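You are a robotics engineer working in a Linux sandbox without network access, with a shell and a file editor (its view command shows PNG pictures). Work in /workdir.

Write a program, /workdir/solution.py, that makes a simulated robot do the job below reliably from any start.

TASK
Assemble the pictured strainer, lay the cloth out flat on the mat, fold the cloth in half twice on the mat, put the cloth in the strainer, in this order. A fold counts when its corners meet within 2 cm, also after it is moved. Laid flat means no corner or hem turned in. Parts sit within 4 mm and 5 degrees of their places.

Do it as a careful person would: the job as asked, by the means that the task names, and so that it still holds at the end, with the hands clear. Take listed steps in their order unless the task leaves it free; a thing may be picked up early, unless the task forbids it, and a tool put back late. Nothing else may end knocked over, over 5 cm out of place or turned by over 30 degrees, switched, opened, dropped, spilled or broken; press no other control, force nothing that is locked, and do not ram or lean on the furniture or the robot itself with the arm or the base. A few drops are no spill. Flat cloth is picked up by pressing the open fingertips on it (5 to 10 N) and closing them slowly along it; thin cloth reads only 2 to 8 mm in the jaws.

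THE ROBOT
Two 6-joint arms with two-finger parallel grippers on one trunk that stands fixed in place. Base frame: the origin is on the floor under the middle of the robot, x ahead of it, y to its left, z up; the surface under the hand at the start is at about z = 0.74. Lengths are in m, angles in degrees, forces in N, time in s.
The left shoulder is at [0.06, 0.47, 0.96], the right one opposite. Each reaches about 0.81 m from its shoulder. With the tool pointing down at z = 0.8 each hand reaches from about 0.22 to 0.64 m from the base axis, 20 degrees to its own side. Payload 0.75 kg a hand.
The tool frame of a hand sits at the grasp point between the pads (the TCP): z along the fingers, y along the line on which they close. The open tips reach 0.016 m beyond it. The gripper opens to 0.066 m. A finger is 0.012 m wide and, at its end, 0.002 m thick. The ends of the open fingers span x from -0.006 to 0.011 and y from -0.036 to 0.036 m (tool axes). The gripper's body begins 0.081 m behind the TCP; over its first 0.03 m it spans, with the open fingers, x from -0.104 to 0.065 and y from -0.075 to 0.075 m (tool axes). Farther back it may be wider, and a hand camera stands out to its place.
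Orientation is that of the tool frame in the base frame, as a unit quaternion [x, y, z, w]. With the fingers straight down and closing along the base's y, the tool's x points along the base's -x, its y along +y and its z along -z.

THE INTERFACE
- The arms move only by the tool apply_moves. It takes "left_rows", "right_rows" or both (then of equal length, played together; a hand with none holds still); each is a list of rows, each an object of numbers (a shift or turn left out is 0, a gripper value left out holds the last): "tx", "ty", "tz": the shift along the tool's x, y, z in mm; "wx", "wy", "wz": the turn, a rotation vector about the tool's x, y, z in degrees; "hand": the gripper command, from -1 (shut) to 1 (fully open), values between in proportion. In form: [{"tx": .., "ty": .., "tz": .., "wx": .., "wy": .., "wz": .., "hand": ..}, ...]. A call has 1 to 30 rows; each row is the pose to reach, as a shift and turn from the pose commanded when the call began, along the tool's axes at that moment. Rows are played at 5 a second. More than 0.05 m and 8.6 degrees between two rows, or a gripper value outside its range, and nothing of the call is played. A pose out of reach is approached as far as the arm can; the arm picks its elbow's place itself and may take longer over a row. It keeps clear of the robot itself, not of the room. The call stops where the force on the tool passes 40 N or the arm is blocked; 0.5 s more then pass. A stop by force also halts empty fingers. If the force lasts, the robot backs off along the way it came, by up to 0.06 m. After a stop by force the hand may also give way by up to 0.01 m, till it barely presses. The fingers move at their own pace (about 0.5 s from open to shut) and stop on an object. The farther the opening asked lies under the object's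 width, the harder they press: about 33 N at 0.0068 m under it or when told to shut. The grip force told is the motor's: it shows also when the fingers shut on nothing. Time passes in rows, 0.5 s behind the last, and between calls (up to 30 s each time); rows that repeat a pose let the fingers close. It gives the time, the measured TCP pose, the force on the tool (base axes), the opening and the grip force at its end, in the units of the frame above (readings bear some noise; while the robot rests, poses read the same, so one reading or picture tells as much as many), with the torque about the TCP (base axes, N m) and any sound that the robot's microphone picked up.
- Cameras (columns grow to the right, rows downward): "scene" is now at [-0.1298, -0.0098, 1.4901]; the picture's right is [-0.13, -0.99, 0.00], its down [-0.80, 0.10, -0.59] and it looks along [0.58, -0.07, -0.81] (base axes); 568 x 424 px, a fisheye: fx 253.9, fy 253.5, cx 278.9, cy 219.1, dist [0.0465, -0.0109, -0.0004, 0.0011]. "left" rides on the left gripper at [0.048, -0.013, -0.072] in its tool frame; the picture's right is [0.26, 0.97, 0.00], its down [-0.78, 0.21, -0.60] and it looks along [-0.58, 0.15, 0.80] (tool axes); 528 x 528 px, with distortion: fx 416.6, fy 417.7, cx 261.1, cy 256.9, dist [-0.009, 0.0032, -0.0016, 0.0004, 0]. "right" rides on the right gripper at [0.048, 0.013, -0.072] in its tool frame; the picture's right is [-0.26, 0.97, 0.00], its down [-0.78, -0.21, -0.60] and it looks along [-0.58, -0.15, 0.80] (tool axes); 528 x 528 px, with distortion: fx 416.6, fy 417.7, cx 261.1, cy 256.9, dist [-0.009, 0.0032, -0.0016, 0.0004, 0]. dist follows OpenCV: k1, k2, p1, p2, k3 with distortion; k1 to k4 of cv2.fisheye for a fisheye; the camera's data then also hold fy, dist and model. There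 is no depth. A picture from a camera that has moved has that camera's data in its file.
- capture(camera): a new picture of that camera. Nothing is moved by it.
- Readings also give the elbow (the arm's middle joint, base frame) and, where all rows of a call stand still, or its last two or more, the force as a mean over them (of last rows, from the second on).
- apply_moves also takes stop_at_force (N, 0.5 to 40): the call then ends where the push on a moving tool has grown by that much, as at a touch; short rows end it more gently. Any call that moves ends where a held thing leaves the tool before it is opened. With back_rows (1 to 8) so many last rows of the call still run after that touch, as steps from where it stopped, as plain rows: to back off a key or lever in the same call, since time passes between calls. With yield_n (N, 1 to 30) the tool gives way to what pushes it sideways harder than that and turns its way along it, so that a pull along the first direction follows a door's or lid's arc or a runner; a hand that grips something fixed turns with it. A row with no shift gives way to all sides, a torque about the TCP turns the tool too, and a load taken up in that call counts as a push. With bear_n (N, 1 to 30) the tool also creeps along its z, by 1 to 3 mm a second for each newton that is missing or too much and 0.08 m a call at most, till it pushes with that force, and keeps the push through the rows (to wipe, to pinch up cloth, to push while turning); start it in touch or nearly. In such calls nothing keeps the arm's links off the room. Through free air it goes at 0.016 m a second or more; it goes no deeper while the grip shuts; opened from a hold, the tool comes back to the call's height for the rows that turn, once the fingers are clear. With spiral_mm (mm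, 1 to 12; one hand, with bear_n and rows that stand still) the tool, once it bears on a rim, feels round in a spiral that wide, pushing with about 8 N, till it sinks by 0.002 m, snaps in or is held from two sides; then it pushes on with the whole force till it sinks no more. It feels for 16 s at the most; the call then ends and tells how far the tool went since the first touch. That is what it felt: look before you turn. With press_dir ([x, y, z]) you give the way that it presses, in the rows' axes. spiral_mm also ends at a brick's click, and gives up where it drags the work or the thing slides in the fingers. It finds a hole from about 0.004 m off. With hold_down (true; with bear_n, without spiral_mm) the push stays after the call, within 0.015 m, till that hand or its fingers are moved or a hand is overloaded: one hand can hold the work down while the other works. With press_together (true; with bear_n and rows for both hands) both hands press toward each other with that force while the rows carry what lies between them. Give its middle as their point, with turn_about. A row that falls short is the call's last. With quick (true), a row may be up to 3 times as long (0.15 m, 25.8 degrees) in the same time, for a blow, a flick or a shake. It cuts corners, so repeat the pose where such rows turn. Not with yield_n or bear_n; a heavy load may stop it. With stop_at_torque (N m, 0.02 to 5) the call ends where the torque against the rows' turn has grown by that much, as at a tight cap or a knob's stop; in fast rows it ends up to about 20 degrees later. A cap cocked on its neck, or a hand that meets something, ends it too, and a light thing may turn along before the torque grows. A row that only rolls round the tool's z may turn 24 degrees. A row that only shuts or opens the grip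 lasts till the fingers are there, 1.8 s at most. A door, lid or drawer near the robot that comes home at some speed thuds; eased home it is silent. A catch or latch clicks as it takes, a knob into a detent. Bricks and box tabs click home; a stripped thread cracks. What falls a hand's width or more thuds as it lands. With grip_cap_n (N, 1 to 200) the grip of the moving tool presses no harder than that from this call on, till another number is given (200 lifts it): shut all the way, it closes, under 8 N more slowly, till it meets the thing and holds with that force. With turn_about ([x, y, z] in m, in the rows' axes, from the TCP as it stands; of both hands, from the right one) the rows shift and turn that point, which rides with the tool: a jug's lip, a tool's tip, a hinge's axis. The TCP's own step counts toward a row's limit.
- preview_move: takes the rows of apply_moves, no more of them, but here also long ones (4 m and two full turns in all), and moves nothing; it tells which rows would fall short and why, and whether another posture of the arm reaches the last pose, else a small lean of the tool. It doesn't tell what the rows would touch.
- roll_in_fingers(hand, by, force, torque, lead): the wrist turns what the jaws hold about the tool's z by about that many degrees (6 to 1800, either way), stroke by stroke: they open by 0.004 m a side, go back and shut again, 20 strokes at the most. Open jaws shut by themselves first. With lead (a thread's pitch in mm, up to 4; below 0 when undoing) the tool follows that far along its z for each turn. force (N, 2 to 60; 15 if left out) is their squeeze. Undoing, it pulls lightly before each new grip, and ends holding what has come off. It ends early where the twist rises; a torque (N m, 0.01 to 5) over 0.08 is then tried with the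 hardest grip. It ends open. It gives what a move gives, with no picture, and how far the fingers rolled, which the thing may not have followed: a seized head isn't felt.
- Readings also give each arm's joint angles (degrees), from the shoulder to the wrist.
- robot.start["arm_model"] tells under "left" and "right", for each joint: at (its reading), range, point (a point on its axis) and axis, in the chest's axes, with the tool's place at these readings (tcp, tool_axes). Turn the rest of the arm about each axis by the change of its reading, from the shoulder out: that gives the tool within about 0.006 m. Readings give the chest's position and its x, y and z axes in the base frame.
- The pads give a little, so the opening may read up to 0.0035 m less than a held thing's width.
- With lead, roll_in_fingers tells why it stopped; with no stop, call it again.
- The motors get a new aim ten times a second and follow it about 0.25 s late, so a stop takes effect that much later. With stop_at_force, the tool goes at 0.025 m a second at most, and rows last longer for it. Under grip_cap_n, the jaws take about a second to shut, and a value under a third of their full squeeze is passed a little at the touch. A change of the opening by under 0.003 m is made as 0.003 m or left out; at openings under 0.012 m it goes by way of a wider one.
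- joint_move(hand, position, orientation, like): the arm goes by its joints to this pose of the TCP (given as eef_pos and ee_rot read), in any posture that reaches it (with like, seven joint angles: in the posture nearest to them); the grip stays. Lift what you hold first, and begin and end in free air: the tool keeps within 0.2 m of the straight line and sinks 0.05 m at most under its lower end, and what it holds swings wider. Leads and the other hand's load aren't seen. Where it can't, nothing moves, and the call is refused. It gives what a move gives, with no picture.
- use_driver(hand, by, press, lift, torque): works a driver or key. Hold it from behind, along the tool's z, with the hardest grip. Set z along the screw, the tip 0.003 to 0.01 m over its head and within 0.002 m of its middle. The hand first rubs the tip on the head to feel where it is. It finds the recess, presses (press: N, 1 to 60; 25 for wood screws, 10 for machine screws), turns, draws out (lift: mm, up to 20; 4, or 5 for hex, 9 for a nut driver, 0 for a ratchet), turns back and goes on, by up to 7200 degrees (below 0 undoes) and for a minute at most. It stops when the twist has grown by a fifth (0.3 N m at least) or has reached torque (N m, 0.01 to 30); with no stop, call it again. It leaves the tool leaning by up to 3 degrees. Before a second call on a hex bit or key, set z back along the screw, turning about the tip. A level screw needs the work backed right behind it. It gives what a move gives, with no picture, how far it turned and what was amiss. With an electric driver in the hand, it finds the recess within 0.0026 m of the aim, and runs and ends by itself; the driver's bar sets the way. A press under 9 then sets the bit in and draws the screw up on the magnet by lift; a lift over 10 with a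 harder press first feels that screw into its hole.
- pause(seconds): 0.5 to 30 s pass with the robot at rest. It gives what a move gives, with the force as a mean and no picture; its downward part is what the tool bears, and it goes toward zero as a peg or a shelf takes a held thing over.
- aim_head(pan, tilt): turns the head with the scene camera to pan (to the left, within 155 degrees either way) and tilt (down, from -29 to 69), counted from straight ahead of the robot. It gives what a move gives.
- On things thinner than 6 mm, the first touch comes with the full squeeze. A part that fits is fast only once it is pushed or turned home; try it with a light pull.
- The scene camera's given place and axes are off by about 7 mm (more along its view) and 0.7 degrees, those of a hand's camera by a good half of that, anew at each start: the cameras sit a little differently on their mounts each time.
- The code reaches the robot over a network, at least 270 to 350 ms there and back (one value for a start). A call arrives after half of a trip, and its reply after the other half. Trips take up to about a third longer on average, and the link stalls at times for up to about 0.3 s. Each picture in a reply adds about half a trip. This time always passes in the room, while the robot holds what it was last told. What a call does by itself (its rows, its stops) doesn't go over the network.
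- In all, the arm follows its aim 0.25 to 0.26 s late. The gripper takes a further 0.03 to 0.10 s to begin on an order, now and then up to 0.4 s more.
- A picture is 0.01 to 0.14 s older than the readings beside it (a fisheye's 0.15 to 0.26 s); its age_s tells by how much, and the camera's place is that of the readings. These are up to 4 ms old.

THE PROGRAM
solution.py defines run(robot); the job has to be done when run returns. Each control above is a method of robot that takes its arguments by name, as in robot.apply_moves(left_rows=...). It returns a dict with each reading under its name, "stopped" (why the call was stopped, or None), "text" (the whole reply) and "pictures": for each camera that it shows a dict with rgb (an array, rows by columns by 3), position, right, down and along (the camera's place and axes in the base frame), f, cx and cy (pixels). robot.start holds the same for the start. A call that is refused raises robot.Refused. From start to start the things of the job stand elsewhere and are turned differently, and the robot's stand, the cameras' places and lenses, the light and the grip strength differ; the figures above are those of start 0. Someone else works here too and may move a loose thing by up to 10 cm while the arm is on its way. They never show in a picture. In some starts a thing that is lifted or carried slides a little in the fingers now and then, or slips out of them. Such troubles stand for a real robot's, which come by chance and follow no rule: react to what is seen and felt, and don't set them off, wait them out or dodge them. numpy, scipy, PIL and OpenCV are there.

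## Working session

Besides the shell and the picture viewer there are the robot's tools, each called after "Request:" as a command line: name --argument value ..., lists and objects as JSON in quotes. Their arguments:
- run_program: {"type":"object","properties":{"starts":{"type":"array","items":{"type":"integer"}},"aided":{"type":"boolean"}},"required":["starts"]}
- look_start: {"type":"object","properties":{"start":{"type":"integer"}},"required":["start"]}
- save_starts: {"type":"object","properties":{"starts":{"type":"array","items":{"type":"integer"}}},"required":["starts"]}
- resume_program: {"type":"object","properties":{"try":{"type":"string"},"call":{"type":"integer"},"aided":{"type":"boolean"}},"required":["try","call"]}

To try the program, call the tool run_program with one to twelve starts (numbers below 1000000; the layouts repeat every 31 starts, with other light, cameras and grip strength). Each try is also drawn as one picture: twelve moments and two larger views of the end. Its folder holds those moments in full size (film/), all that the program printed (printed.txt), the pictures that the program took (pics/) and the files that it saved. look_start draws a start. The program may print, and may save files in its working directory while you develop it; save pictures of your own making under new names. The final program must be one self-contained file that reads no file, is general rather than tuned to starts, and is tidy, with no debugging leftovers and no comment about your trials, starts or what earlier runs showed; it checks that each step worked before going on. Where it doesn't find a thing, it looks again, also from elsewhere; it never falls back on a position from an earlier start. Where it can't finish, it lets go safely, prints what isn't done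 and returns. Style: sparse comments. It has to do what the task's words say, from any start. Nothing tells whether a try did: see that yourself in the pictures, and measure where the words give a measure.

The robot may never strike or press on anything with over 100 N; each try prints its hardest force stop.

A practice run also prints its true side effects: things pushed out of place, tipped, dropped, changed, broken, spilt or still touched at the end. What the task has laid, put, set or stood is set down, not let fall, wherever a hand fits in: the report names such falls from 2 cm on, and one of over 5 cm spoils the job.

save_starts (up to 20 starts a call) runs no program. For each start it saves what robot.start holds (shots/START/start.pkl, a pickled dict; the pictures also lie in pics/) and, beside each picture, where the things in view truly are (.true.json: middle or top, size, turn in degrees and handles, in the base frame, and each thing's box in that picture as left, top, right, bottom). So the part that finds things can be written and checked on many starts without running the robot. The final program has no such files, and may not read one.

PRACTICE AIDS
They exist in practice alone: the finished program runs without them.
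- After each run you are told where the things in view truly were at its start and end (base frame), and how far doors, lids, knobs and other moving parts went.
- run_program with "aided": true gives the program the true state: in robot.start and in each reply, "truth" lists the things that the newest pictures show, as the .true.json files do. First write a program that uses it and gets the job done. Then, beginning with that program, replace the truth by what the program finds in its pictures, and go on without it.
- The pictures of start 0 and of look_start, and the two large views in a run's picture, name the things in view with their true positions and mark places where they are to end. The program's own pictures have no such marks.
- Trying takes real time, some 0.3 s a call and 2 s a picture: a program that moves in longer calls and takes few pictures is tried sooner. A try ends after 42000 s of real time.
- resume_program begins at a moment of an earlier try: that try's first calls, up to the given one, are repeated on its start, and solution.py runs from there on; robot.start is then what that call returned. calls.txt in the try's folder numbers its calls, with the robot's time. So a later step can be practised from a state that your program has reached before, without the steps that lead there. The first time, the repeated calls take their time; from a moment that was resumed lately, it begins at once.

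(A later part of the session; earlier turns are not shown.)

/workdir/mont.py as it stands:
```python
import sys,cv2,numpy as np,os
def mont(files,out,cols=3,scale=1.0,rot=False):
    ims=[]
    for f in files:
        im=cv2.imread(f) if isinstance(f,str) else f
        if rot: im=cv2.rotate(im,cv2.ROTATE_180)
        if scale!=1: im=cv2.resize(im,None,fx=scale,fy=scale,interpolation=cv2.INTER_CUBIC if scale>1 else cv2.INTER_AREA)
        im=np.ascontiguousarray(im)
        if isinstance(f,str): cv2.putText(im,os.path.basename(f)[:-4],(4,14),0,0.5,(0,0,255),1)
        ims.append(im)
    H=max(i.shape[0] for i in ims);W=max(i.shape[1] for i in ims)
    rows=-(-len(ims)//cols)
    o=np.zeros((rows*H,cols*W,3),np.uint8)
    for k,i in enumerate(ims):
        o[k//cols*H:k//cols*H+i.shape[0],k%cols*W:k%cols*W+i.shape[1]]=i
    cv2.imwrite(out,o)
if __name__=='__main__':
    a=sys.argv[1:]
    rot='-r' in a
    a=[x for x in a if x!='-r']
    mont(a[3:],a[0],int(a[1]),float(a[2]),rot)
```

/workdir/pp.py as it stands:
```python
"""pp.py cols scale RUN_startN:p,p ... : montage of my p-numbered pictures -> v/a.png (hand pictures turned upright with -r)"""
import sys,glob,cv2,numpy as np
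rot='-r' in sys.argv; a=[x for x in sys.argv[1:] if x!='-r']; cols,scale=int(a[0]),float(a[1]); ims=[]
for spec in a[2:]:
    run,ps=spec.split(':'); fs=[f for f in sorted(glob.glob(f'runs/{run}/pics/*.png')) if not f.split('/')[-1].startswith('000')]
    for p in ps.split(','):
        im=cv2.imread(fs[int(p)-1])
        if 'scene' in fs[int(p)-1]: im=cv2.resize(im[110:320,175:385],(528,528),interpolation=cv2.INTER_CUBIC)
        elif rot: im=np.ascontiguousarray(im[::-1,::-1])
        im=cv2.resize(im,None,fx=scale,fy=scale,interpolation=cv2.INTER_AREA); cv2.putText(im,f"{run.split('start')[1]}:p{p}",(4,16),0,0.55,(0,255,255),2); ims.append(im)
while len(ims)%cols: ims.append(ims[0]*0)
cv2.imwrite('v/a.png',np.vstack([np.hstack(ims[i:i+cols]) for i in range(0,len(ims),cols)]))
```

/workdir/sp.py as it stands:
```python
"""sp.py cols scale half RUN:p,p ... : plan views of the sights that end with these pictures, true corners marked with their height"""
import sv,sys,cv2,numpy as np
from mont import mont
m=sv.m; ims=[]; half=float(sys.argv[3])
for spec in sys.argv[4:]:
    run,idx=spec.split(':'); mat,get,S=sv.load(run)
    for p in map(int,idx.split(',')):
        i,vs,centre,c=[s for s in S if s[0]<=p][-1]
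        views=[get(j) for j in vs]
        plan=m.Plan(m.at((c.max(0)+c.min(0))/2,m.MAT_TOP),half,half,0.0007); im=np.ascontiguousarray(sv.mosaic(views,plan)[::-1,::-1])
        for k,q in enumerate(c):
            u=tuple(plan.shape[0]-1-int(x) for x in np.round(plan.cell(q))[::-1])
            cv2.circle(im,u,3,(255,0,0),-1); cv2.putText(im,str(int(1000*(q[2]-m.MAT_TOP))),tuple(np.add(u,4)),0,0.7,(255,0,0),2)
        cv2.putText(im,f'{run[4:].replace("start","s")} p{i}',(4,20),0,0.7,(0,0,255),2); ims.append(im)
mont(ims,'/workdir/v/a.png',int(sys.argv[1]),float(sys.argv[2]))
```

View /workdir/v/a.png

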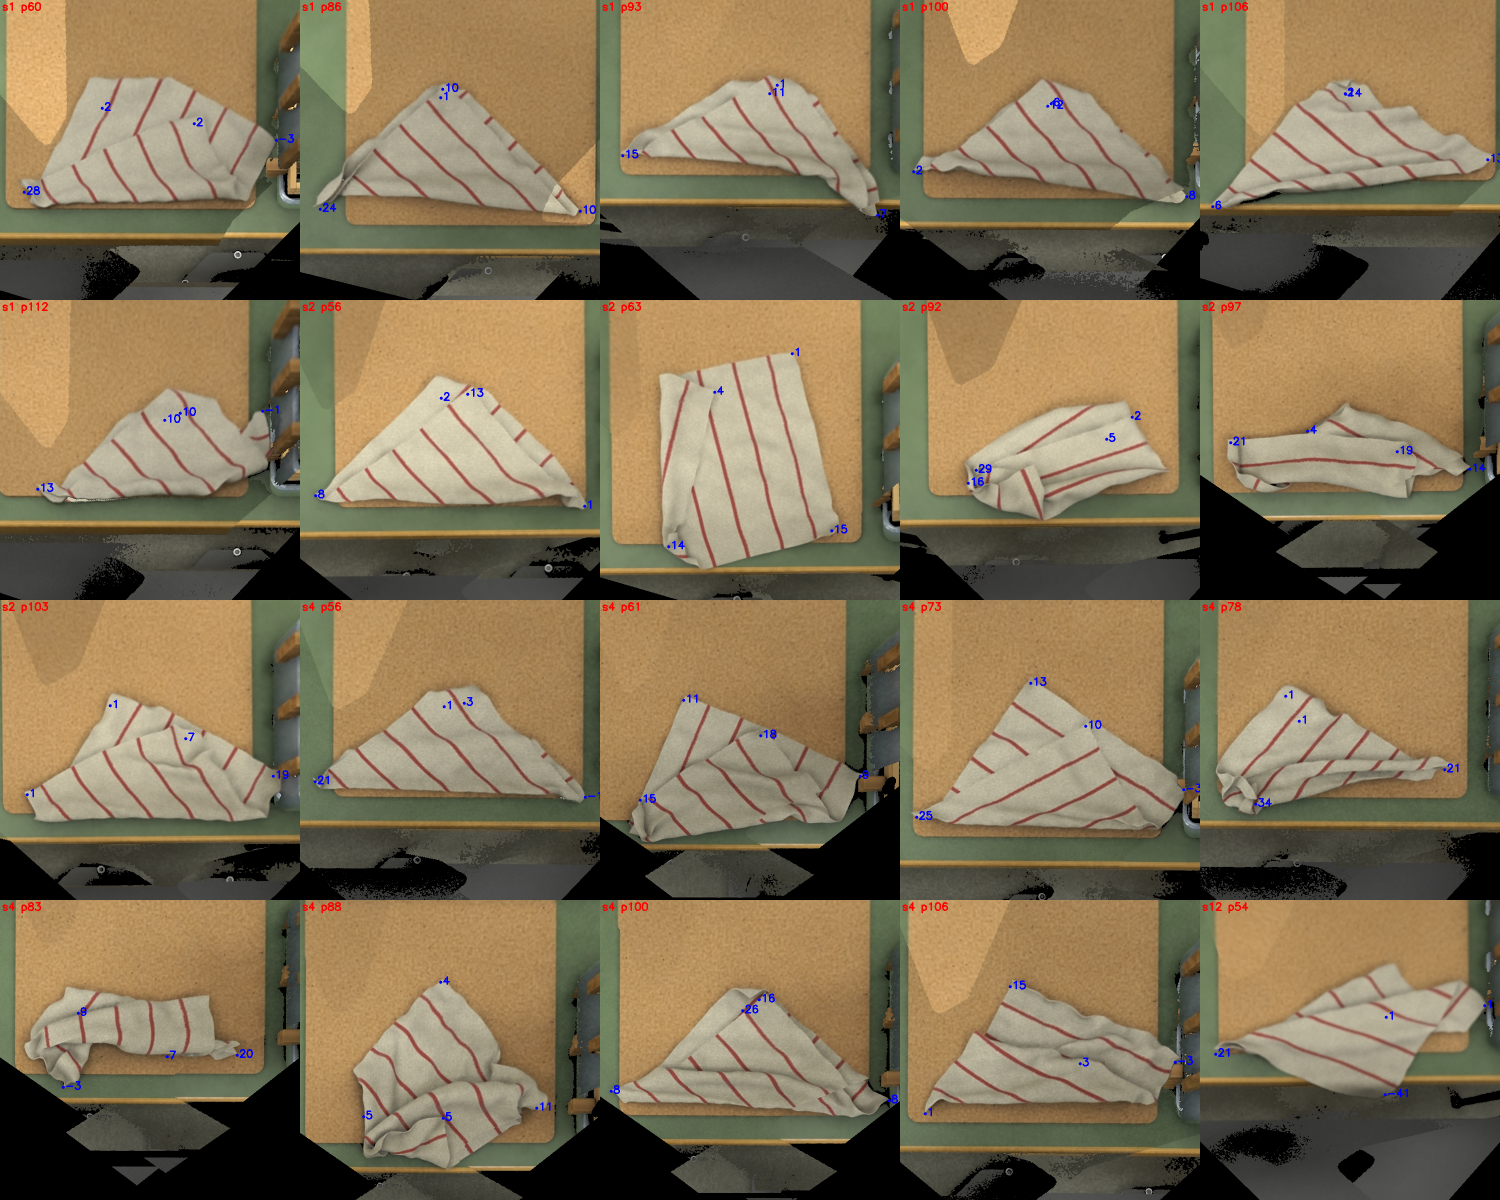

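```bash
cd /workdir && python3 sp.py 5 0.58 0.18 034_start1:69,71,73,75,79 034_start2:65,67,69,71,105 034_start12:79,81,83,85,87,105 034_start4:63,90,92,108 2>&1 | tail -3
```

```text
(no output)
```

View /workdir/v/a.png

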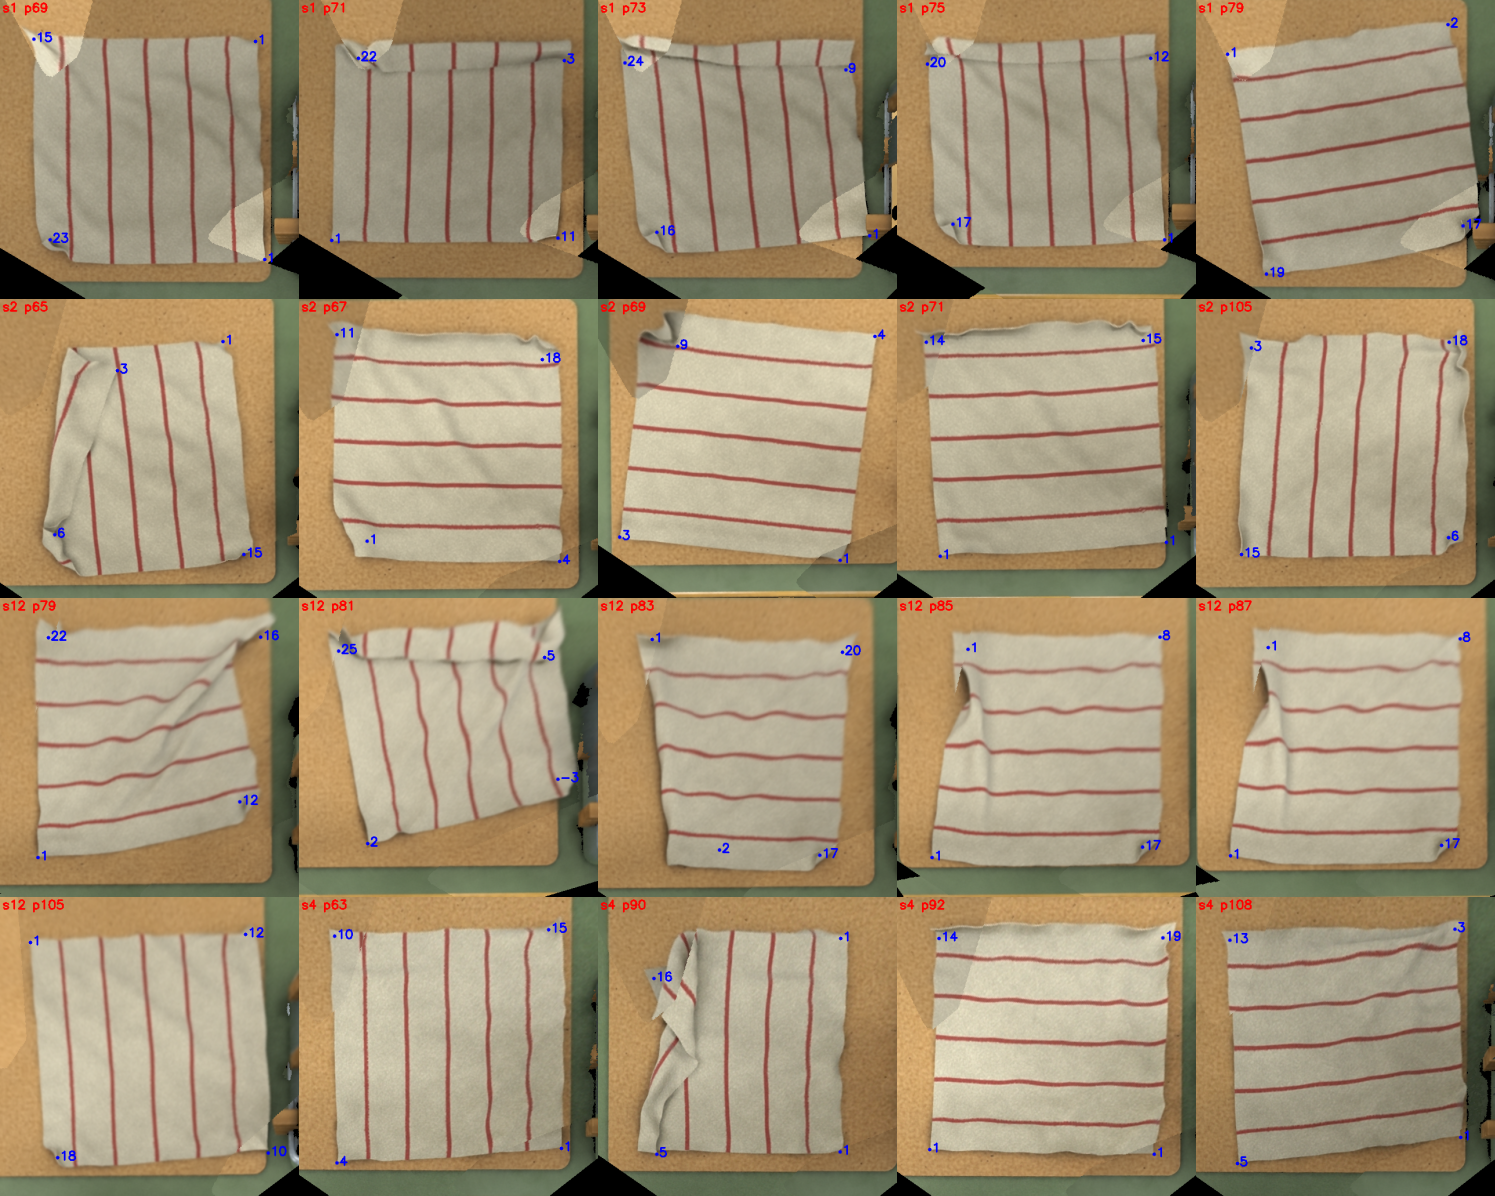

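```bash
cd /workdir && grep -vE "^ |Trace" runs/034_start0/dbg.txt | cut -c1-190 | sed -n 1,62p
```

```text
[5 7s p1] mat 0.93360144 [ 0.455 -0.045  0.744] 0.0
[39 78s p17] calib 0.06 0 0.1307 0.3622
[39 78s p17] calib 0.04 0 0.0911 0.1993
[39 78s p17] calib 0.025 0 0.0824 0.193
[39 78s p17] calib 0.012 0 0.0788 0.191
[39 78s p17] calib 0.006 662 0.1159 0.3216
[39 78s p17] calib 0.004 661 0.113 0.3099
[39 78s p17] calib 0.003 661 0.1086 0.3021
[39 78s p17] errors [ 0.6     0.1099  0.2594  0.2619 -1.0143 -0.0458  0.0672  0.4531  0.4722 -0.2703 -0.3222  0.3596 -0.4926  0.9809 -0.237   0.3632  1.0728 -0.1052 -0.2119  0.1971  0.0842 -
[43 88s p19] dish 0.88139534 1.0 [ 0.4053 -0.3736  0.74  ] 0.11 [{'name': 'stoneware dish', 'centre': [0.398, -0.375, 0.765], 'size': [0.24, 0.24, 0.05], 'yaw': -90.0, 'tilt': 0, 'foot_top_z
[47 98s p21] rail 0.9989448 0.9669 [ 0.5741 -0.3967  0.74  ] -0.6319
[47 98s p21] rail 0.9793584 0.9124 [ 0.7633 -0.4452  0.74  ] -2.5466
[47 98s p21] rail 0.9694959 0.9605 [ 0.6651 -0.1709  0.74  ] 3.8739
[47 98s p21] true rails [([0.568, -0.399, 0.757], -91.0), ([0.756, -0.447, 0.757], -93.0), ([0.659, -0.173, 0.757], -86.0)]
[50 110s p22] rail again 1.0 [ 0.8  1.2 -0.   0.   0.  -0. ]
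[50 110s p22] grasp [ 0.5749 -0.3955  0.7635] [ 0. -0. -1.] 0.028
[55 116s p22] at grasp [-1.   0.4 -1.9 -0.   0.2  0.5] 0.0281 0.028
[56 117s p22] gripped 0.0148 32.6 [-1.   0.6 -1.5  0.   0.3  0.5]
[60 124s p23] side dish 1 0.8235 [-0.9 -0.   0.  -0.  -0.   0.1]
[60 124s p23] held 0.6552 [ 1.8 -4.  -4.4  0.7 -0.2 -0.2]
[61 126s p23] eased 0.023 1 [-1.3 -1.3 21.6 -0.   0.2 -0.1]
[62 127s p23] eased 0.0195 1 [-0.2 -0.5 18.9 -0.   0.3 -0. ]
[63 128s p23] eased 0.016 1 [ 0.5  0.3 16.8 -0.  -0.3  0.2]
[64 129s p23] eased 0.013 1 [-0.4 -0.1 12.9 -0.2  0.1  0.2]
[65 130s p23] eased 0.0105 1 [-0.2  0.1 10.9 -0.2  0.1  0.2]
[66 131s p23] eased 0.0055 1 [ 1.3  0.5  7.4 -0.2 -0.3 -0.3]
[67 132s p23] eased 0.0024 1 [ 1.3  0.5  3.8 -0.2 -0.3 -0.3]
[68 133s p23] eased -0.001 1 [ 1.6  0.4  3.7 -0.1 -0.4 -0.3]
[69 136s p23] eased 0.0007 4 [ 1.2  0.6  2.  -0.  -0.6 -0. ]
[70 137s p23] eased -0.001 1 [ 1.2  0.3  0.6 -0.1 -0.4  0. ]
[75 142s p24] side dish 1 0.8831 [ 0.3  0.1  0.  -0.  -0.   0. ]
[75 142s p24] inspect 0.8611 [ 1.4 -0.2  1.4 -2.3 -1.8 -0.1] 0.0072
[78 146s p25] rail again 0.9909 [-2.4  2.8  2.   0.4  3.3 -0.1]
[78 146s p25] grasp [ 0.3291 -0.3708  0.8009] [-0.0158 -0.     -0.9999] 0.028
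[81 151s p25] at grasp [ 0.5  0.1  0.3  0.   0.2 -0.3] 0.0278 0.028
[82 152s p25] gripped 0.0151 32.5 [ 0.2 -0.1 -0.3 -0.   0.1 -0.2]
[86 157s p26] side dish 1 0.8 [-0.6 -0.1  0.  -0.  -0.  -0. ]
[86 157s p26] held 0.6667 [ 1.4 -5.  -3.  -0.4 -0.3 -0.2]
[87 159s p26] eased 0.023 1 [ 0.1 -1.1 22.7 -0.2  0.1 -0.1]
[88 160s p26] eased 0.0195 1 [ 0.4  0.2 19.3 -0.2  0.1  0. ]
[89 161s p26] eased 0.016 1 [ 0.1  0.8 16.2  0.1 -0.1  0.1]
[90 162s p26] eased 0.013 1 [-0.1  1.  13.7  0.4 -0.1  0.1]
[91 163s p26] eased 0.0105 1 [ 0.2  0.6 10.9  0.4 -0.   0.1]
[92 164s p26] eased 0.0055 1 [ 0.2  0.5  8.1  0.5 -0.1  0.2]
[93 167s p26] eased 0.0051 4 [ 0.9 -0.6  5.6  0.4 -0.2 -0.1]
[94 168s p26] eased 0.0006 1 [ 1.1 -1.   1.4  0.4 -0.2 -0.2]
[95 169s p26] eased -0.001 1 [ 1.  -1.2  0.   0.4 -0.2 -0.2]
[100 174s p27] side dish 1 0.8608 [ 0.6 -0.   0.  -0.  -0.   0.1]
[100 174s p27] inspect 0.8485 [ 1.4  0.4  0.9 -2.2 -1.7 -0.1] 0.0066
[103 178s p28] rail again 1.0 [-2.4  3.3  2.7  0.4  3.4 -0.2]
[103 178s p28] grasp [ 0.3292 -0.3698  0.8011] [-0.0184  0.     -0.9998] 0.028
[105 182s p28] at grasp [-0.9 -0.   0.   0.  -0.1  0.1] 0.0278 0.028
[106 183s p28] gripped 0.0151 33.1 [-0.7 -0.  -0.4  0.  -0.1  0.1]
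[110 188s p29] side dish 1 0.8214 [-0.8  0.3  0.  -0.  -0.  -0.1]
[110 188s p29] held 0.6667 [ 1.8 -5.1 -3.1 -0.8 -0.3 -0.3]
[111 190s p29] eased 0.023 1 [-0.  -0.8 22.6 -0.3  0.1 -0.1]
[112 191s p29] eased 0.0195 1 [-0.9  0.7 18.5  0.1  0.4  0.2]
[113 192s p29] eased 0.016 1 [ 0.2  0.1 16.2  0.2 -0.3  0. ]
[114 193s p29] eased 0.013 1 [ 0.1 -0.4 14.5  0.2 -0.4 -0. ]
[115 194s p29] eased 0.0105 1 [-0.4 -0.4 11.1  0.  -0.1  0. ]
[116 195s p29] eased 0.0055 1 [-0.  -0.1  8.2  0.  -0.1  0. ]
[117 198s p29] eased 0.0052 4 [ 0.4  0.2  5.7  0.1 -0.2  0.2]
```

```bash
cd /workdir && diff <(sed -n '/def lower_into/,/def inspect/p' src_v033/50_assembly.py) /dev/null | cut -c3-200; grep -n "TRIES" src_v033/50_assembly.py | head -3; sed -n '/^TRIES/,+3p' src_v033/50_assembly.py
```

```text
44d0
    def lower_into(self, shapes, held, seat, hover):
        """Bring the held part over its seat, line it up and ease it in, or else put it back. True if it went in."""
        rig, arm = self.rig, self.rig.right
        tries = iter(TRIES)
        for _ in range(len(TRIES)):
            if not rig.move(arm, shifted(self.dish @ seat, UP * hover) @ inverse(held), step=0.03) or arm.width < 0.003:
                break
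            measured = self.measure_held(shapes, held, (self.dish @ seat)[:3, 3] + UP * 0.03)
            if measured is None:
                continue
            change, held = offset(shapes[0], held, measured), measured
            if change < 0.015:
                x, y, degrees = next(tries)
                if self.ease_in(held, self.dish @ seat @ pose([x / 1000, y / 1000, 0], spin(degrees))):
                    return True
                rig.rise(arm, hover - (arm.tool(arm.goal) @ held)[2, 3] + (self.dish @ seat)[2, 3])
        dbg('GAVE UP', arm.width)  # DBG
        self.put_back(held, self.taken_from)
        return False

    def ease_in(self, held, seat):
        """Straight down, kept in line by the readings until just above the notches. False if the part is held up."""
        rig, arm = self.rig, self.rig.right
        trim = np.zeros(6)
        for height in (0.023, 0.0195, 0.016, 0.013, 0.0105, 0.005, 0.0015, -0.001):
            goal = shifted(seat, UP * height)
            if not rig.move(arm, nudged(goal, trim) @ inverse(held), step=0.006) or arm.width < 0.003:
                return False
            error = difference(arm.tool() @ held, goal)
            dbg('eased', height, mm(error))  # DBG
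            if height > 0.018:
                trim -= 0.8 * error
            elif height > 0.01:
                trim -= np.where(np.abs(error) > [0.0002, 0.0004, 1, 1, 1, 0.002], 0.7 * error, 0)
            if 0 < height < 0.018 and error[2] > 0.003:
                return False
        if 0.0024 < error[2] < 0.0045:
            wiggle = [nudged(goal, trim + [0, y, 0, 0, 0, y * 4]) for y in (0.003, -0.003, 0)]
            rig.move(arm, *(T @ inverse(held) for T in wiggle), step=0.003)
            error = difference(arm.tool() @ held, goal)
            dbg('eased', 'wiggled', mm(error))  # DBG
        return error[2] < 0.003 and arm.width > 0.003

    def inspect(self, shapes, seat):
9:TRIES = [(-0.3, -0.5, 0), (-1.2, -0.5, 0), (0.7, -0.5, 0), (-0.3, -1.8, 0.35), (-0.3, 1, -0.35), (-2.1, -0.5, 0), (1.6, -0.5, 0),
123:        tries = iter(TRIES)
124:        for _ in range(len(TRIES)):
TRIES = [(-0.3, -0.5, 0), (-1.2, -0.5, 0), (0.7, -0.5, 0), (-0.3, -1.8, 0.35), (-0.3, 1, -0.35), (-2.1, -0.5, 0), (1.6, -0.5, 0),
         (-1.2, -1.8, -0.35), (0.7, 1, 0.35)]
```

```bash
cd /workdir && for s in 0 1 2 3 4 5 9 12 13 15; do echo "== $s"; awk '/ASSEMBLED/{exit} 1' runs/034_start$s/dbg.txt | grep -E "held |eased|inspect|side dish|GAVE" | awk '/side dish/{v=$6} /held /{h=$0; sub(/.*held /,"",h); n=0; r=0} /eased/{e=$0; sub(/.*eased /,"",e); n++; if($6==4) r++} /GAVE/{print "gave up"} /inspect/{i=$0; sub(/.*inspect /,"",i); print "v" v, "held", h, "rubs", r, "| last", e, "| insp", i}' | tr -s ' ' | cut -c1-175 | head -6; done; python3 pp.py 3 1 -r 034_start0:23,24 034_start3:23,24 034_start5:23,24
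```

```text
== 0
v1 held 0.6552 [ 1.8 -4. -4.4 0.7 -0.2 -0.2] rubs 1 | last -0.001 1 [ 1.2 0.3 0.6 -0.1 -0.4 0. ] | insp 0.8611 [ 1.4 -0.2 1.4 -2.3 -1.8 -0.1] 0.0072
v1 held 0.6667 [ 1.4 -5. -3. -0.4 -0.3 -0.2] rubs 1 | last -0.001 1 [ 1. -1.2 0. 0.4 -0.2 -0.2] | insp 0.8485 [ 1.4 0.4 0.9 -2.2 -1.7 -0.1] 0.0066
v1 held 0.6667 [ 1.8 -5.1 -3.1 -0.8 -0.3 -0.3] rubs 2 | last -0.001 1 [ 1.2 0.3 -0.1 0.2 -0.5 0. ] | insp 0.8485 [ 1.6 1.1 0.3 -2.3 -1.5 -0.2] 0.0065
v1 held 0.7 [ 2.1 -3.4 -3.9 0.7 -0.3 0.4] rubs 4 | last -0.0005 4 [ 1. 0.3 -0.7 0.2 -0.5 -0.1] | insp 0.8611 [ 1.4 0.4 0.8 -2.2 -1.6 -0.1] 0.0064
v1 held 0.6667 [ 1.7 -5.7 -3.3 -0.8 -0.3 -0.4] rubs 2 | last -0.001 1 [ 1.1 0.6 0.7 0.2 -0.6 -0.1] | insp 0.8611 [ 1.6 1.4 0.5 -2.4 -1.5 -0.2] 0.0069
v1 held 0.6552 [ 2.2 -2.9 -4.6 0.7 -0.3 0.1] rubs 1 | last -0.0001 4 [ 1.6 0.7 -0.4 -0.1 -0.3 0.1] | insp 0.8529 [ 1.4 0.7 0.8 -2.4 -1.6 -0.2] 0.0069
== 1
v2 held 0.9845 [ 1.3 -1.8 -0.2 -0.1 -0.4 -0.2] rubs 1 | last -0.0002 1 [ 1.1 0.1 1.3 0.3 -0.4 -0. ] | insp 0.9853 [ 1.4 1.1 -0.3 0.2 -2.8 0.1] 0.0022
v2 held 0.98 [ 0.8 -0.6 0.8 -0.1 -0.2 -0.2] rubs 0 | last -0.001 1 [ 0.2 0.8 0.1 0.1 -0.1 0.1] | insp 1.0 [ 0.5 0.7 -0.6 0.1 -2.4 0.1] 0.0016
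v2 held 0.96 [ 0.9 -0.9 -3.7 0. -0.4 -0.3] rubs 1 | last -0.001 1 [-0.2 -1.4 0.1 -0.4 0.5 0. ] | insp 0.9841 [ 0.7 -1.2 -0.9 0.1 -3.2 0.1] 0.0023
v2 held 0.8114 [-0. -0.6 -5.6 0.6 1.3 -0.3] rubs 0 | last -0.001 1 [ 0.6 1.1 0.2 0.3 -0.3 -0. ] | insp 0.8773 [ 1. 0.5 3.3 -0.1 -2.7 -0.4] 0.0086
v2 held 0.7722 [-0.9 -0.1 -6.7 0.3 4. 0.1] rubs 0 | last -0.001 1 [-0.5 1.3 0.6 -0.1 0. 0.1] | insp 0.8676 [-0.3 1.6 -0.4 -0.1 -0. 0.1] 0.002
== 2
v1 held 0.9699 [ 0.4 -0.1 1. -2.3 -0.6 0.2] rubs 0 | last 0.0002 1 [-0.6 -0.6 1.2 -0.1 0.2 0. ] | insp 1.0 [ 0.3 -0.6 -0.5 -0. -2. -0.1] 0.0014
v2 held 0.9701 [ 0.9 -2.3 0.3 -0.3 -0.5 -0.1] rubs 0 | last -0.001 1 [ 0.3 -0.3 0.9 -0.1 0. -0. ] | insp 0.9863 [ 0.5 0.1 0.6 0.1 -2.7 0.1] 0.0018
v2 held 0.9298 [ 0.6 0.1 2.8 0.2 -0.6 -0. ] rubs 0 | last -0.001 1 [ 0.5 1.1 1.3 0.2 -0.5 -0.1] | insp 0.9857 [ 1.2 1. 0.2 0.2 -2.8 -0. ] 0.0018
v2 held 0.6912 [-0.3 -0. -6.8 -0.1 1.6 0. ] rubs 2 | last -0.001 1 [ 0.6 1.8 0.7 0.4 -0.1 0.1] | insp 0.897 [ 0.7 1.2 0.5 -0.1 0.2 0.2] 0.0021
== 3
v1 held 0.72 [ 1.2 -7.2 -2.6 -1.2 -0.3 -0.9] rubs 3 | last -0.0014 4 [ 1. -2.4 0. -0.1 -0.1 -0.2] | insp 0.8611 [ 1.5 0.7 0.5 -2.1 -1.6 -0. ] 0.0059
v1 held 0.72 [ 0.6 -6.9 -3.1 -1.9 -0.3 -1. ] rubs 1 | last -0.001 1 [ 0.9 -0.5 1.1 0.2 -0.1 -0.3] | insp 0.8571 [ 1.9 1.5 0.3 -2.3 -1.7 -0. ] 0.0066
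v1 held 0.75 [ 0.8 -5.9 -2.9 -2. -0.3 -0.8] rubs 0 | last -0.001 1 [ 0.9 -0.1 1.4 0. -0. -0.2] | insp 0.8824 [ 2.1 1.9 -0.3 -2.1 -1.3 0.2] 0.0064
v1 held 0.72 [ 1.2 -6.7 -2.6 -1.6 -0.3 -0.9] rubs 2 | last -0.001 1 [ 1.9 0.1 0.6 0.3 -0.7 -0.3] | insp 0.8485 [ 2.2 1.7 -1. -2.1 -1.4 0.2] 0.0068
v1 held 0.6667 [ 1.7 -3.3 -4.6 0.2 -0.3 -0.2] rubs 1 | last -0.001 1 [ 2.1 -1.3 -0.5 -0.1 -0.3 -0.2] | insp 0.8333 [ 1.9 -0.5 1.1 -2. -1.9 -0.2] 0.0062
v1 held 0.6667 [ 2.1 -4.9 -3.3 -0.4 -0.3 -0.2] rubs 2 | last -0.001 1 [ 1.6 -0.4 -0.3 0.2 -0.8 -0.2] | insp 0.8611 [ 1.5 1.5 0.2 -2.1 -1.6 -0.1] 0.006
== 4
v2 held 0.8968 [ 1.8 3.2 1. 0. -0.6 0.3] rubs 2 | last 0.0001 4 [ 0.2 0.2 0.1 -0.1 0.2 -0.1] | insp 1.0 [ 1.2 0.5 -1. 0.2 -2.7 0.1] 0.0023
v2 held 0.9609 [ 1.8 2.2 0.1 -0. -0.5 0.3] rubs 1 | last -0.0004 1 [-0.1 -1.6 0.1 0. -0.1 0. ] | insp 1.0 [ 0.5 -0.8 -0.1 0.3 -2.8 0.3] 0.0023
v2 held 0.9216 [ 1.8 4.9 2.4 0. -0.1 0.5] rubs 0 | last -0.001 1 [ 0.3 0.9 0.4 -0.1 -0.4 0.3] | insp 0.9714 [ 0.6 0.7 -0.5 0.2 -2.9 0.2] 0.0019
v2 held 0.7765 [ 1.7 0.7 -4.2 0.6 0.8 0.4] rubs 0 | last 0.0004 1 [-0.3 0.1 0.7 0.3 -0.1 -0.2] | insp 0.8339 [-0.7 0.1 -0.3 0. -0.1 -0.2] 0.0015
== 5
v1 held 0.7826 [ 0.3 -7. -2.5 -1.8 -0.3 -0.6] rubs 1 | last 0.0006 1 [ 0.7 0.4 1.3 0.1 -0.7 -0.2] | insp 0.8485 [ 1.7 2. -1.2 -2.2 -1.3 0.2] 0.0074
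v1 held 0.75 [ 1.3 -3.7 -1.9 -1.2 -0.3 -0.6] rubs 1 | last -0.001 1 [ 1.2 -1.3 0.1 0.2 -0.4 -0.2] | insp 0.8571 [ 1.5 0.7 -0.8 -1.9 -1.7 0.1] 0.0057
v1 held 0.7826 [ 1.3 -4.2 -1.5 -1.4 -0.2 -0.2] rubs 0 | last -0.0002 1 [ 0.9 -0.5 0.1 -0.2 -0.1 -0.2] | insp 0.8438 [ 1.4 1.7 -0.9 -2. -1.5 0.1] 0.0065
v1 held 0.7826 [ 0.4 -4.4 -2.6 -2.1 -0.3 -0.5] rubs 0 | last 0.0005 1 [ 0.8 -0.5 0.5 0.3 0.1 -0. ] | insp 0.8611 [ 1.9 0.6 -0.7 -2.2 -1.5 0.5] 0.0063
v1 held 0.7826 [ 1. -4.3 -2. -1.6 -0.3 -0.7] rubs 4 | last -0.001 1 [ 0.4 0.1 0.3 0.2 -0.2 -0. ] | insp 0.8611 [ 1.7 1.5 -0.5 -2.1 -1.6 0.1] 0.0063
v1 held 0.7407 [ 1. -3.4 -2.8 -0.4 -0.3 -0.1] rubs 0 | last -0.001 1 [ 1.6 0.5 -0.5 0. -0.4 0. ] | insp 0.9143 [ 1.8 1.7 -0.6 -2.1 -1.5 0.1] 0.0064
== 9
v1 held 0.9118 [ 1.3 -3.3 -2.4 -1.5 -0.3 -0.5] rubs 1 | last -0.001 1 [ 0.8 -1. 0.8 0.1 -0.4 -0.6] | insp 0.9796 [ 1.3 -0. 1.1 -2.3 -1.5 -0.1] 0.0068
v1 held 0.9167 [ 0.7 -4.3 -3.1 -0.9 -0.4 -0.6] rubs 1 | last -0.001 1 [ 0.6 0.7 0.4 0.3 -0.4 -0.2] | insp 0.9691 [ 1.4 1.6 0.2 -2.6 -1.3 -0.2] 0.0071
v1 held 0.9167 [ 1.2 -4.8 -3. -1. -0.4 -0.8] rubs 2 | last -0.001 1 [ 1.2 0.3 0.2 0. -0.3 -0.1] | insp 0.9794 [ 1.9 1.6 0.4 -2.6 -1.2 0.1] 0.0074
v1 held 0.913 [ 1.4 -4.9 -2.5 -0.7 -0.3 -0.9] rubs 2 | last -0.001 1 [ 1.7 0.4 -0. 0.3 -0.2 -0.1] | insp 0.9688 [ 2.1 1.6 0.4 -2.7 -1.2 0.2] 0.0078
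== 12
v2 held 0.9767 [ 0.5 -4.8 -1.2 -0.1 -0.6 -0.1] rubs 0 | last 0.0004 1 [ 0.5 -0.5 0.8 0. 0.1 0.1] | insp 1.0 [ 1.4 -0.9 -0.3 0.1 -2.4 0.1] 0.002
v2 held 0.8654 [ 1. -4.9 -1.4 -0.2 -0.5 -0.2] rubs 0 | last -0.001 1 [-0.2 0.1 0.3 0.2 0. 0. ] | insp 1.0 [ 0.6 0. -0.2 0. -2.4 0.1] 0.0012
v2 held 0.8929 [ 1. -4.9 0.1 0.3 -0.5 -0.2] rubs 2 | last -0.001 1 [ 1.1 1.6 0.3 0.3 0. -0.2] | insp 1.0 [ 1.7 1. -0.3 0.1 -2.8 -0. ] 0.0021
v2 held 0.7086 [ 0.8 0.5 -0.6 0.9 0.6 0. ] rubs 0 | last 0.0006 1 [ 0.6 -0.2 0.3 -0.1 0.1 -0. ] | insp 0.8796 [ 0.1 -0.1 -0. -0.1 0. -0. ] 0.0004
== 13
v2 held 0.9776 [ 0.1 -0.2 0. -0.1 -0.5 -0. ] rubs 1 | last 0.0007 4 [-0. 1.1 -0.6 -0.2 0.2 0.3] | insp 0.971 [ 0.8 1.3 -0.4 0.2 -3.6 0. ] 0.0022
v2 held 0.8776 [-0.1 -0.5 1.8 -0. 0.1 0.2] rubs 1 | last -0.001 1 [ 0.1 0.1 -0.6 -0.1 0. -0.2] | insp 1.0 [ 0.6 0.6 -0.4 0.2 -2.3 -0.1] 0.0016
== 15
v2 held 0.8644 [-0.5 -0. 0.1 -0. -0.5 -0.2] rubs 0 | last -0.001 1 [-0.3 0. -0.1 0.2 -0.3 -0.1] | insp 0.9948 [ 0.3 0.9 0.1 0.2 -2.9 0.1] 0.0021
v2 held 0.8305 [-0.7 2.3 1.2 0.1 -0.5 0.3] rubs 2 | last -0.001 1 [0.6 0.5 1.2 0.2 0.1 0.2] | insp 1.0 [ 1.6 -0.4 -0. 0.1 -3.1 0.1] 0.0022
v2 held 0.85 [-0.3 -0.4 1. 0. -0.4 -0.3] rubs 1 | last -0.001 1 [ 0.3 -1.2 0.9 0.3 -0.2 -0. ] | insp 0.971 [ 0.4 -0.2 0.2 0.2 -3.1 0.1] 0.0019
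v2 held 0.7583 [-1.2 -0. -3.1 0.5 1.4 -0.1] rubs 0 | last -0.0008 1 [ 0.7 -1.5 -0.3 -0.1 0.1 -0.3] | insp 0.8479 [-0.2 -1.6 0.3 -0. -0. -0.4] 0.0027
```

View /workdir/v/a.png

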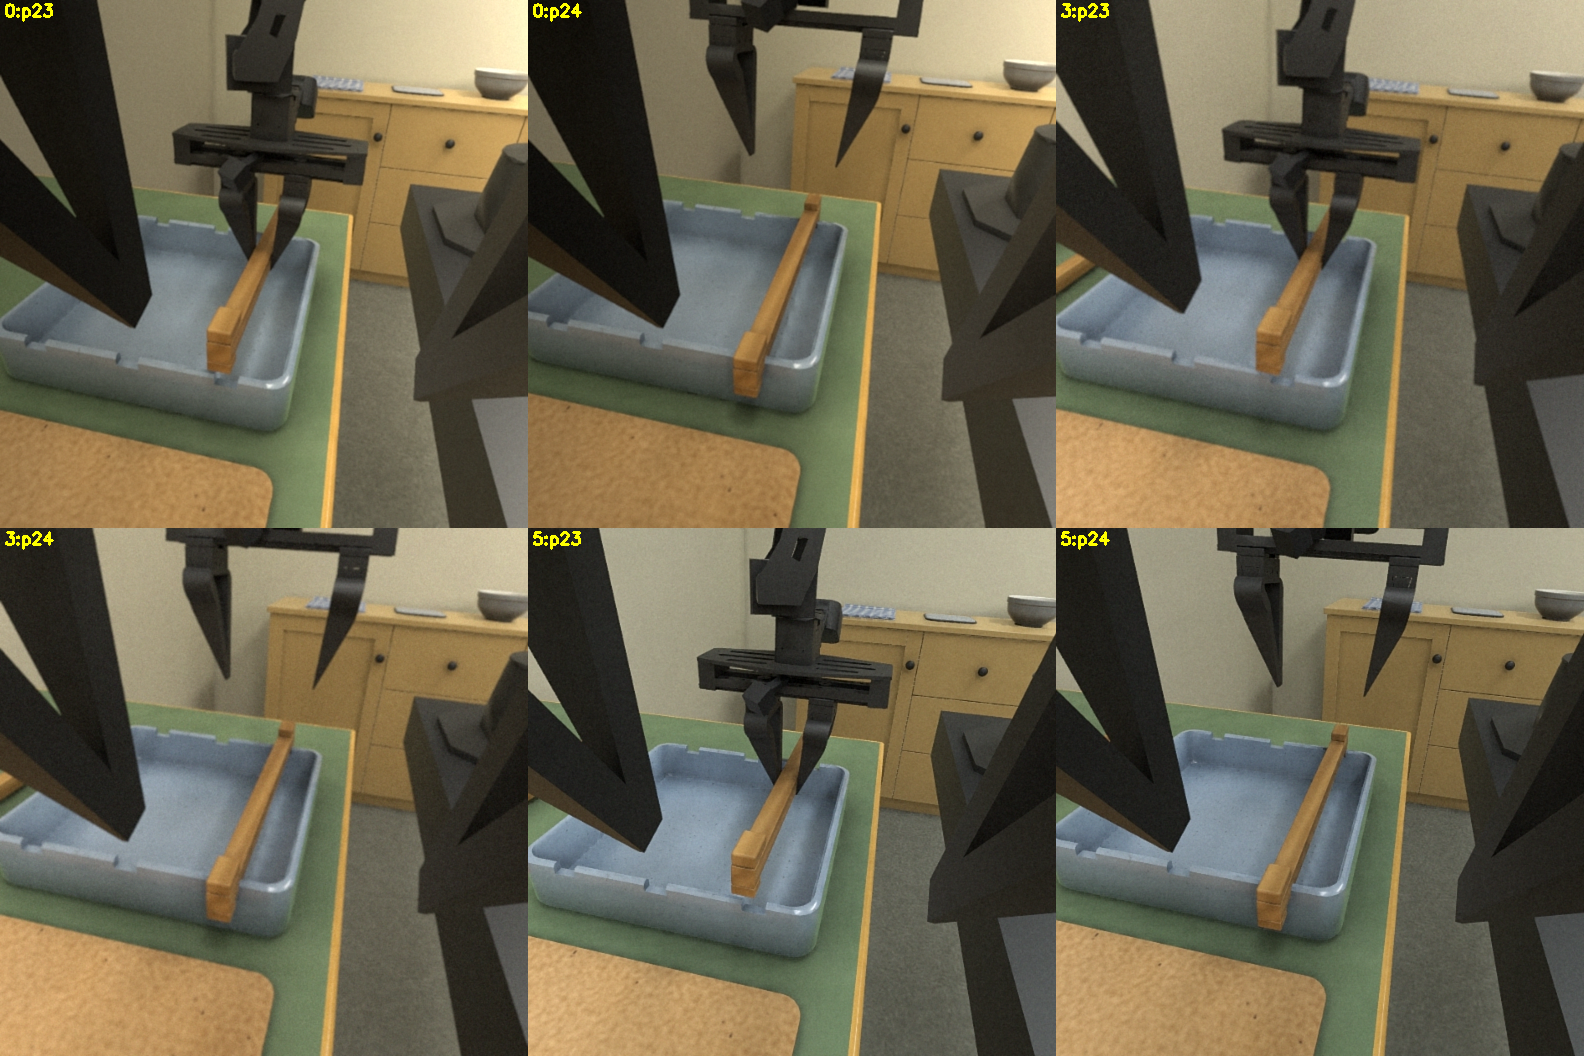

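```bash
cd /workdir && cat dry5.py | head -70; cat build.py; cat exp/e13.py | head -60; cat exp/e2.py
```

```text
"""dry5.py: the assembly on an ideal robot with made-up sightings"""
from dry3 import *
import glob
for my in (-0.1,-0.05,0.1,0.15):
    w=setup(my); rig=w.rig; mat=w.mat; dish=m.pose([0.398,my-0.325,0.74])
    rails=[m.pose([x,-0.36,0.74],m.spin(a)) for x,a in((0.56,3),(0.66,-5),(0.75,4))]; count=[0]
    def play2(rig,paths,widths=None,forces=None,**o):
        old={a:a.width for a in paths}; play(rig,paths)
        for a in paths:
            x=(widths or {}).get(a); a.width=old[a] if x is None else max(np.ravel(x)[-1],0.014 if count[0]<3 else 0.006)
        return True
    m.Rig.play=play2; m.Rig.look=lambda rig,arm=None:None
    m.fit=lambda shapes,views,T,*a,**k:(T,0.9); m.find_dish=lambda rig,r:(dish,[]); m.rails_on_table=lambda v,d,mt,c,o:rails[3-c:]
    sv=[m.pose([0.38,my+0.33,0.74],m.spin(8))]
    m.find_sieve=lambda v,c,z:sv[0] if c[1]>my+0.15 else m.pose(m.at(c,z)); m.notch_contrast=lambda v,T:T[0,0]
    work=m.Assembly(rig,mat); t=time.time(); worst.clear(); rows[0]=0
    for seat in m.RAIL_SEATS: print(work.persist(work.set_rail,seat),end=' '); count[0]+=1
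    print(work.persist(work.set_sieve),end=' '); rig.park()
    print(my,rows,worst,time.time()-t)
    count[0]=0; work.filled=[]; work.dish=dish; ease=work.ease_in; n=[0]
    def bad(*a): n[0]+=1; return ease(*a) and n[0]>10
    work.ease_in=bad; work.persist(work.set_rail,m.RAIL_SEATS[0]); print('retries',n)
"""build.py MAIN [final | RUN:CALL...]: concatenates src/ with the given main into solution.py; starts embed stored calibrations"""
import sys,glob,re,pickle,zlib,base64
main=sys.argv[1]; final=sys.argv[2:]==['final']
parts=[f for f in sorted(glob.glob('/workdir/src/[0-8]*.py')) if not(final and 'dbg' in f)]+main.split('+')
s=''.join(open(f).read() for f in parts)
if final: s=''.join(l for l in s.splitlines(True) if not l.rstrip().endswith('# DBG')); s=re.sub(r'\n{4,}','\n\n\n',s).rstrip()+'\n'
else:
    states={}
    for spec in sys.argv[2:]:
        if spec=='fresh':
            for g in glob.glob('/workdir/state/*.pkl'):
                st=pickle.load(open(g,'rb'))[1]; states[-1-st['start']]=dict(st,truth={'mat':st['truth']['mat']})
            continue
        run,call=spec.split(':'); t=[float(l.split()[1]) for l in open(f'/workdir/runs/{run}/calls.txt') if l.split()[0]==call][0]
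        states[t]=pickle.load(open(f"/workdir/state/{re.search(r'start([0-9]+)',run)[1]}.pkl",'rb'))[1]
    s+='\n\nrun = recorded(run)\nSTATES = '+repr(base64.b64encode(zlib.compress(pickle.dumps(states))).decode())+'\n'
open('/workdir/solution.py','w').write(s); compile(s,'solution.py','exec')


def clear_sieve(rig, mat):
    work = Assembly(rig, mat)
    for _ in range(2):
        t = truth('strain sieve')[0]
        sieve = pose(at(apply(mat, np.array(t['top']) - truth('mat')[0]['top']), TABLE), spin(wrap(t['yaw'], 90)))
        held = work.take_sieve(rig.left, sieve, 180)
        if held is not None:
            place = pose([0.37, 0.545, TABLE], sieve[:3, :3])
            rig.move(rig.left, *(T @ inverse(held) for T in (shifted(sieve, UP * 0.01), shifted(place, UP * 0.01), place)), step=0.03)
            work.let_go(rig.left, 0.026)
            return
        rig.look(rig.left)


def cloth_trials(robot, rig, mat, sieve, s, limit):
    work = Laundry(rig, mat, sieve)
    sight = None
    DBG.update(limit=limit, hems=s)

    def attempt(step, *a):
        if DBG['t'] > limit + 300:
            raise Overtime
        try:
            done = step(sight, *a)
        except Failed as e:
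            dbg('TROUBLE', e); done = False
        if rig.holding:
            work.put_down()
        return done

    def report(tag, done, radius):
        sight = work.find(work.folded, radius if done else 0.19)
        q, sides, stray = sight.rectangle()
        dbg_cloth(tag, work, DBG['pairs'] or []); dbg('shape', done, sight.area, np.round(sides * 1000), stray)
        return sight

    for t in range(6):
        k = s + 5 * t
        VARIANT.update(variant(k))
        dbg('VARIANT', s, t, VARIANT)
        sight = work.spread(sight)
        dbg_cloth('FLAT', work)
        for n in range(4):
            quad = sight.quad()
            lengths = norm(quad[:2] - quad[2:])
            if n and abs(lengths[0] - lengths[1]) < 0.006:
                break
            for corners in np.argsort(-lengths)[1 if n else 0:]:
                attempt(work.square_up, corners)
            sight = work.find(sight.middle)
            dbg_cloth('SQUARED', work); work.lies_flat(sight)
        done = attempt(work.fold_once)
        sight = report('FOLD1', done, 0.17)
        if done and sight.area < 0.62:
            done = attempt(work.fold_again)
            sight = report('FOLD2', done, 0.14)
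            if done and sight.area < 0.36:
                attempt(work.pat, 3)


def run(robot):
    rig = Rig(robot)
    mat = calibrate(rig)
    try:
        assemble(rig, mat)
    except Failed as e:
        dbg('FAILED', e, traceback.format_exc()); print('FAILED', e)
    rig.look()
```

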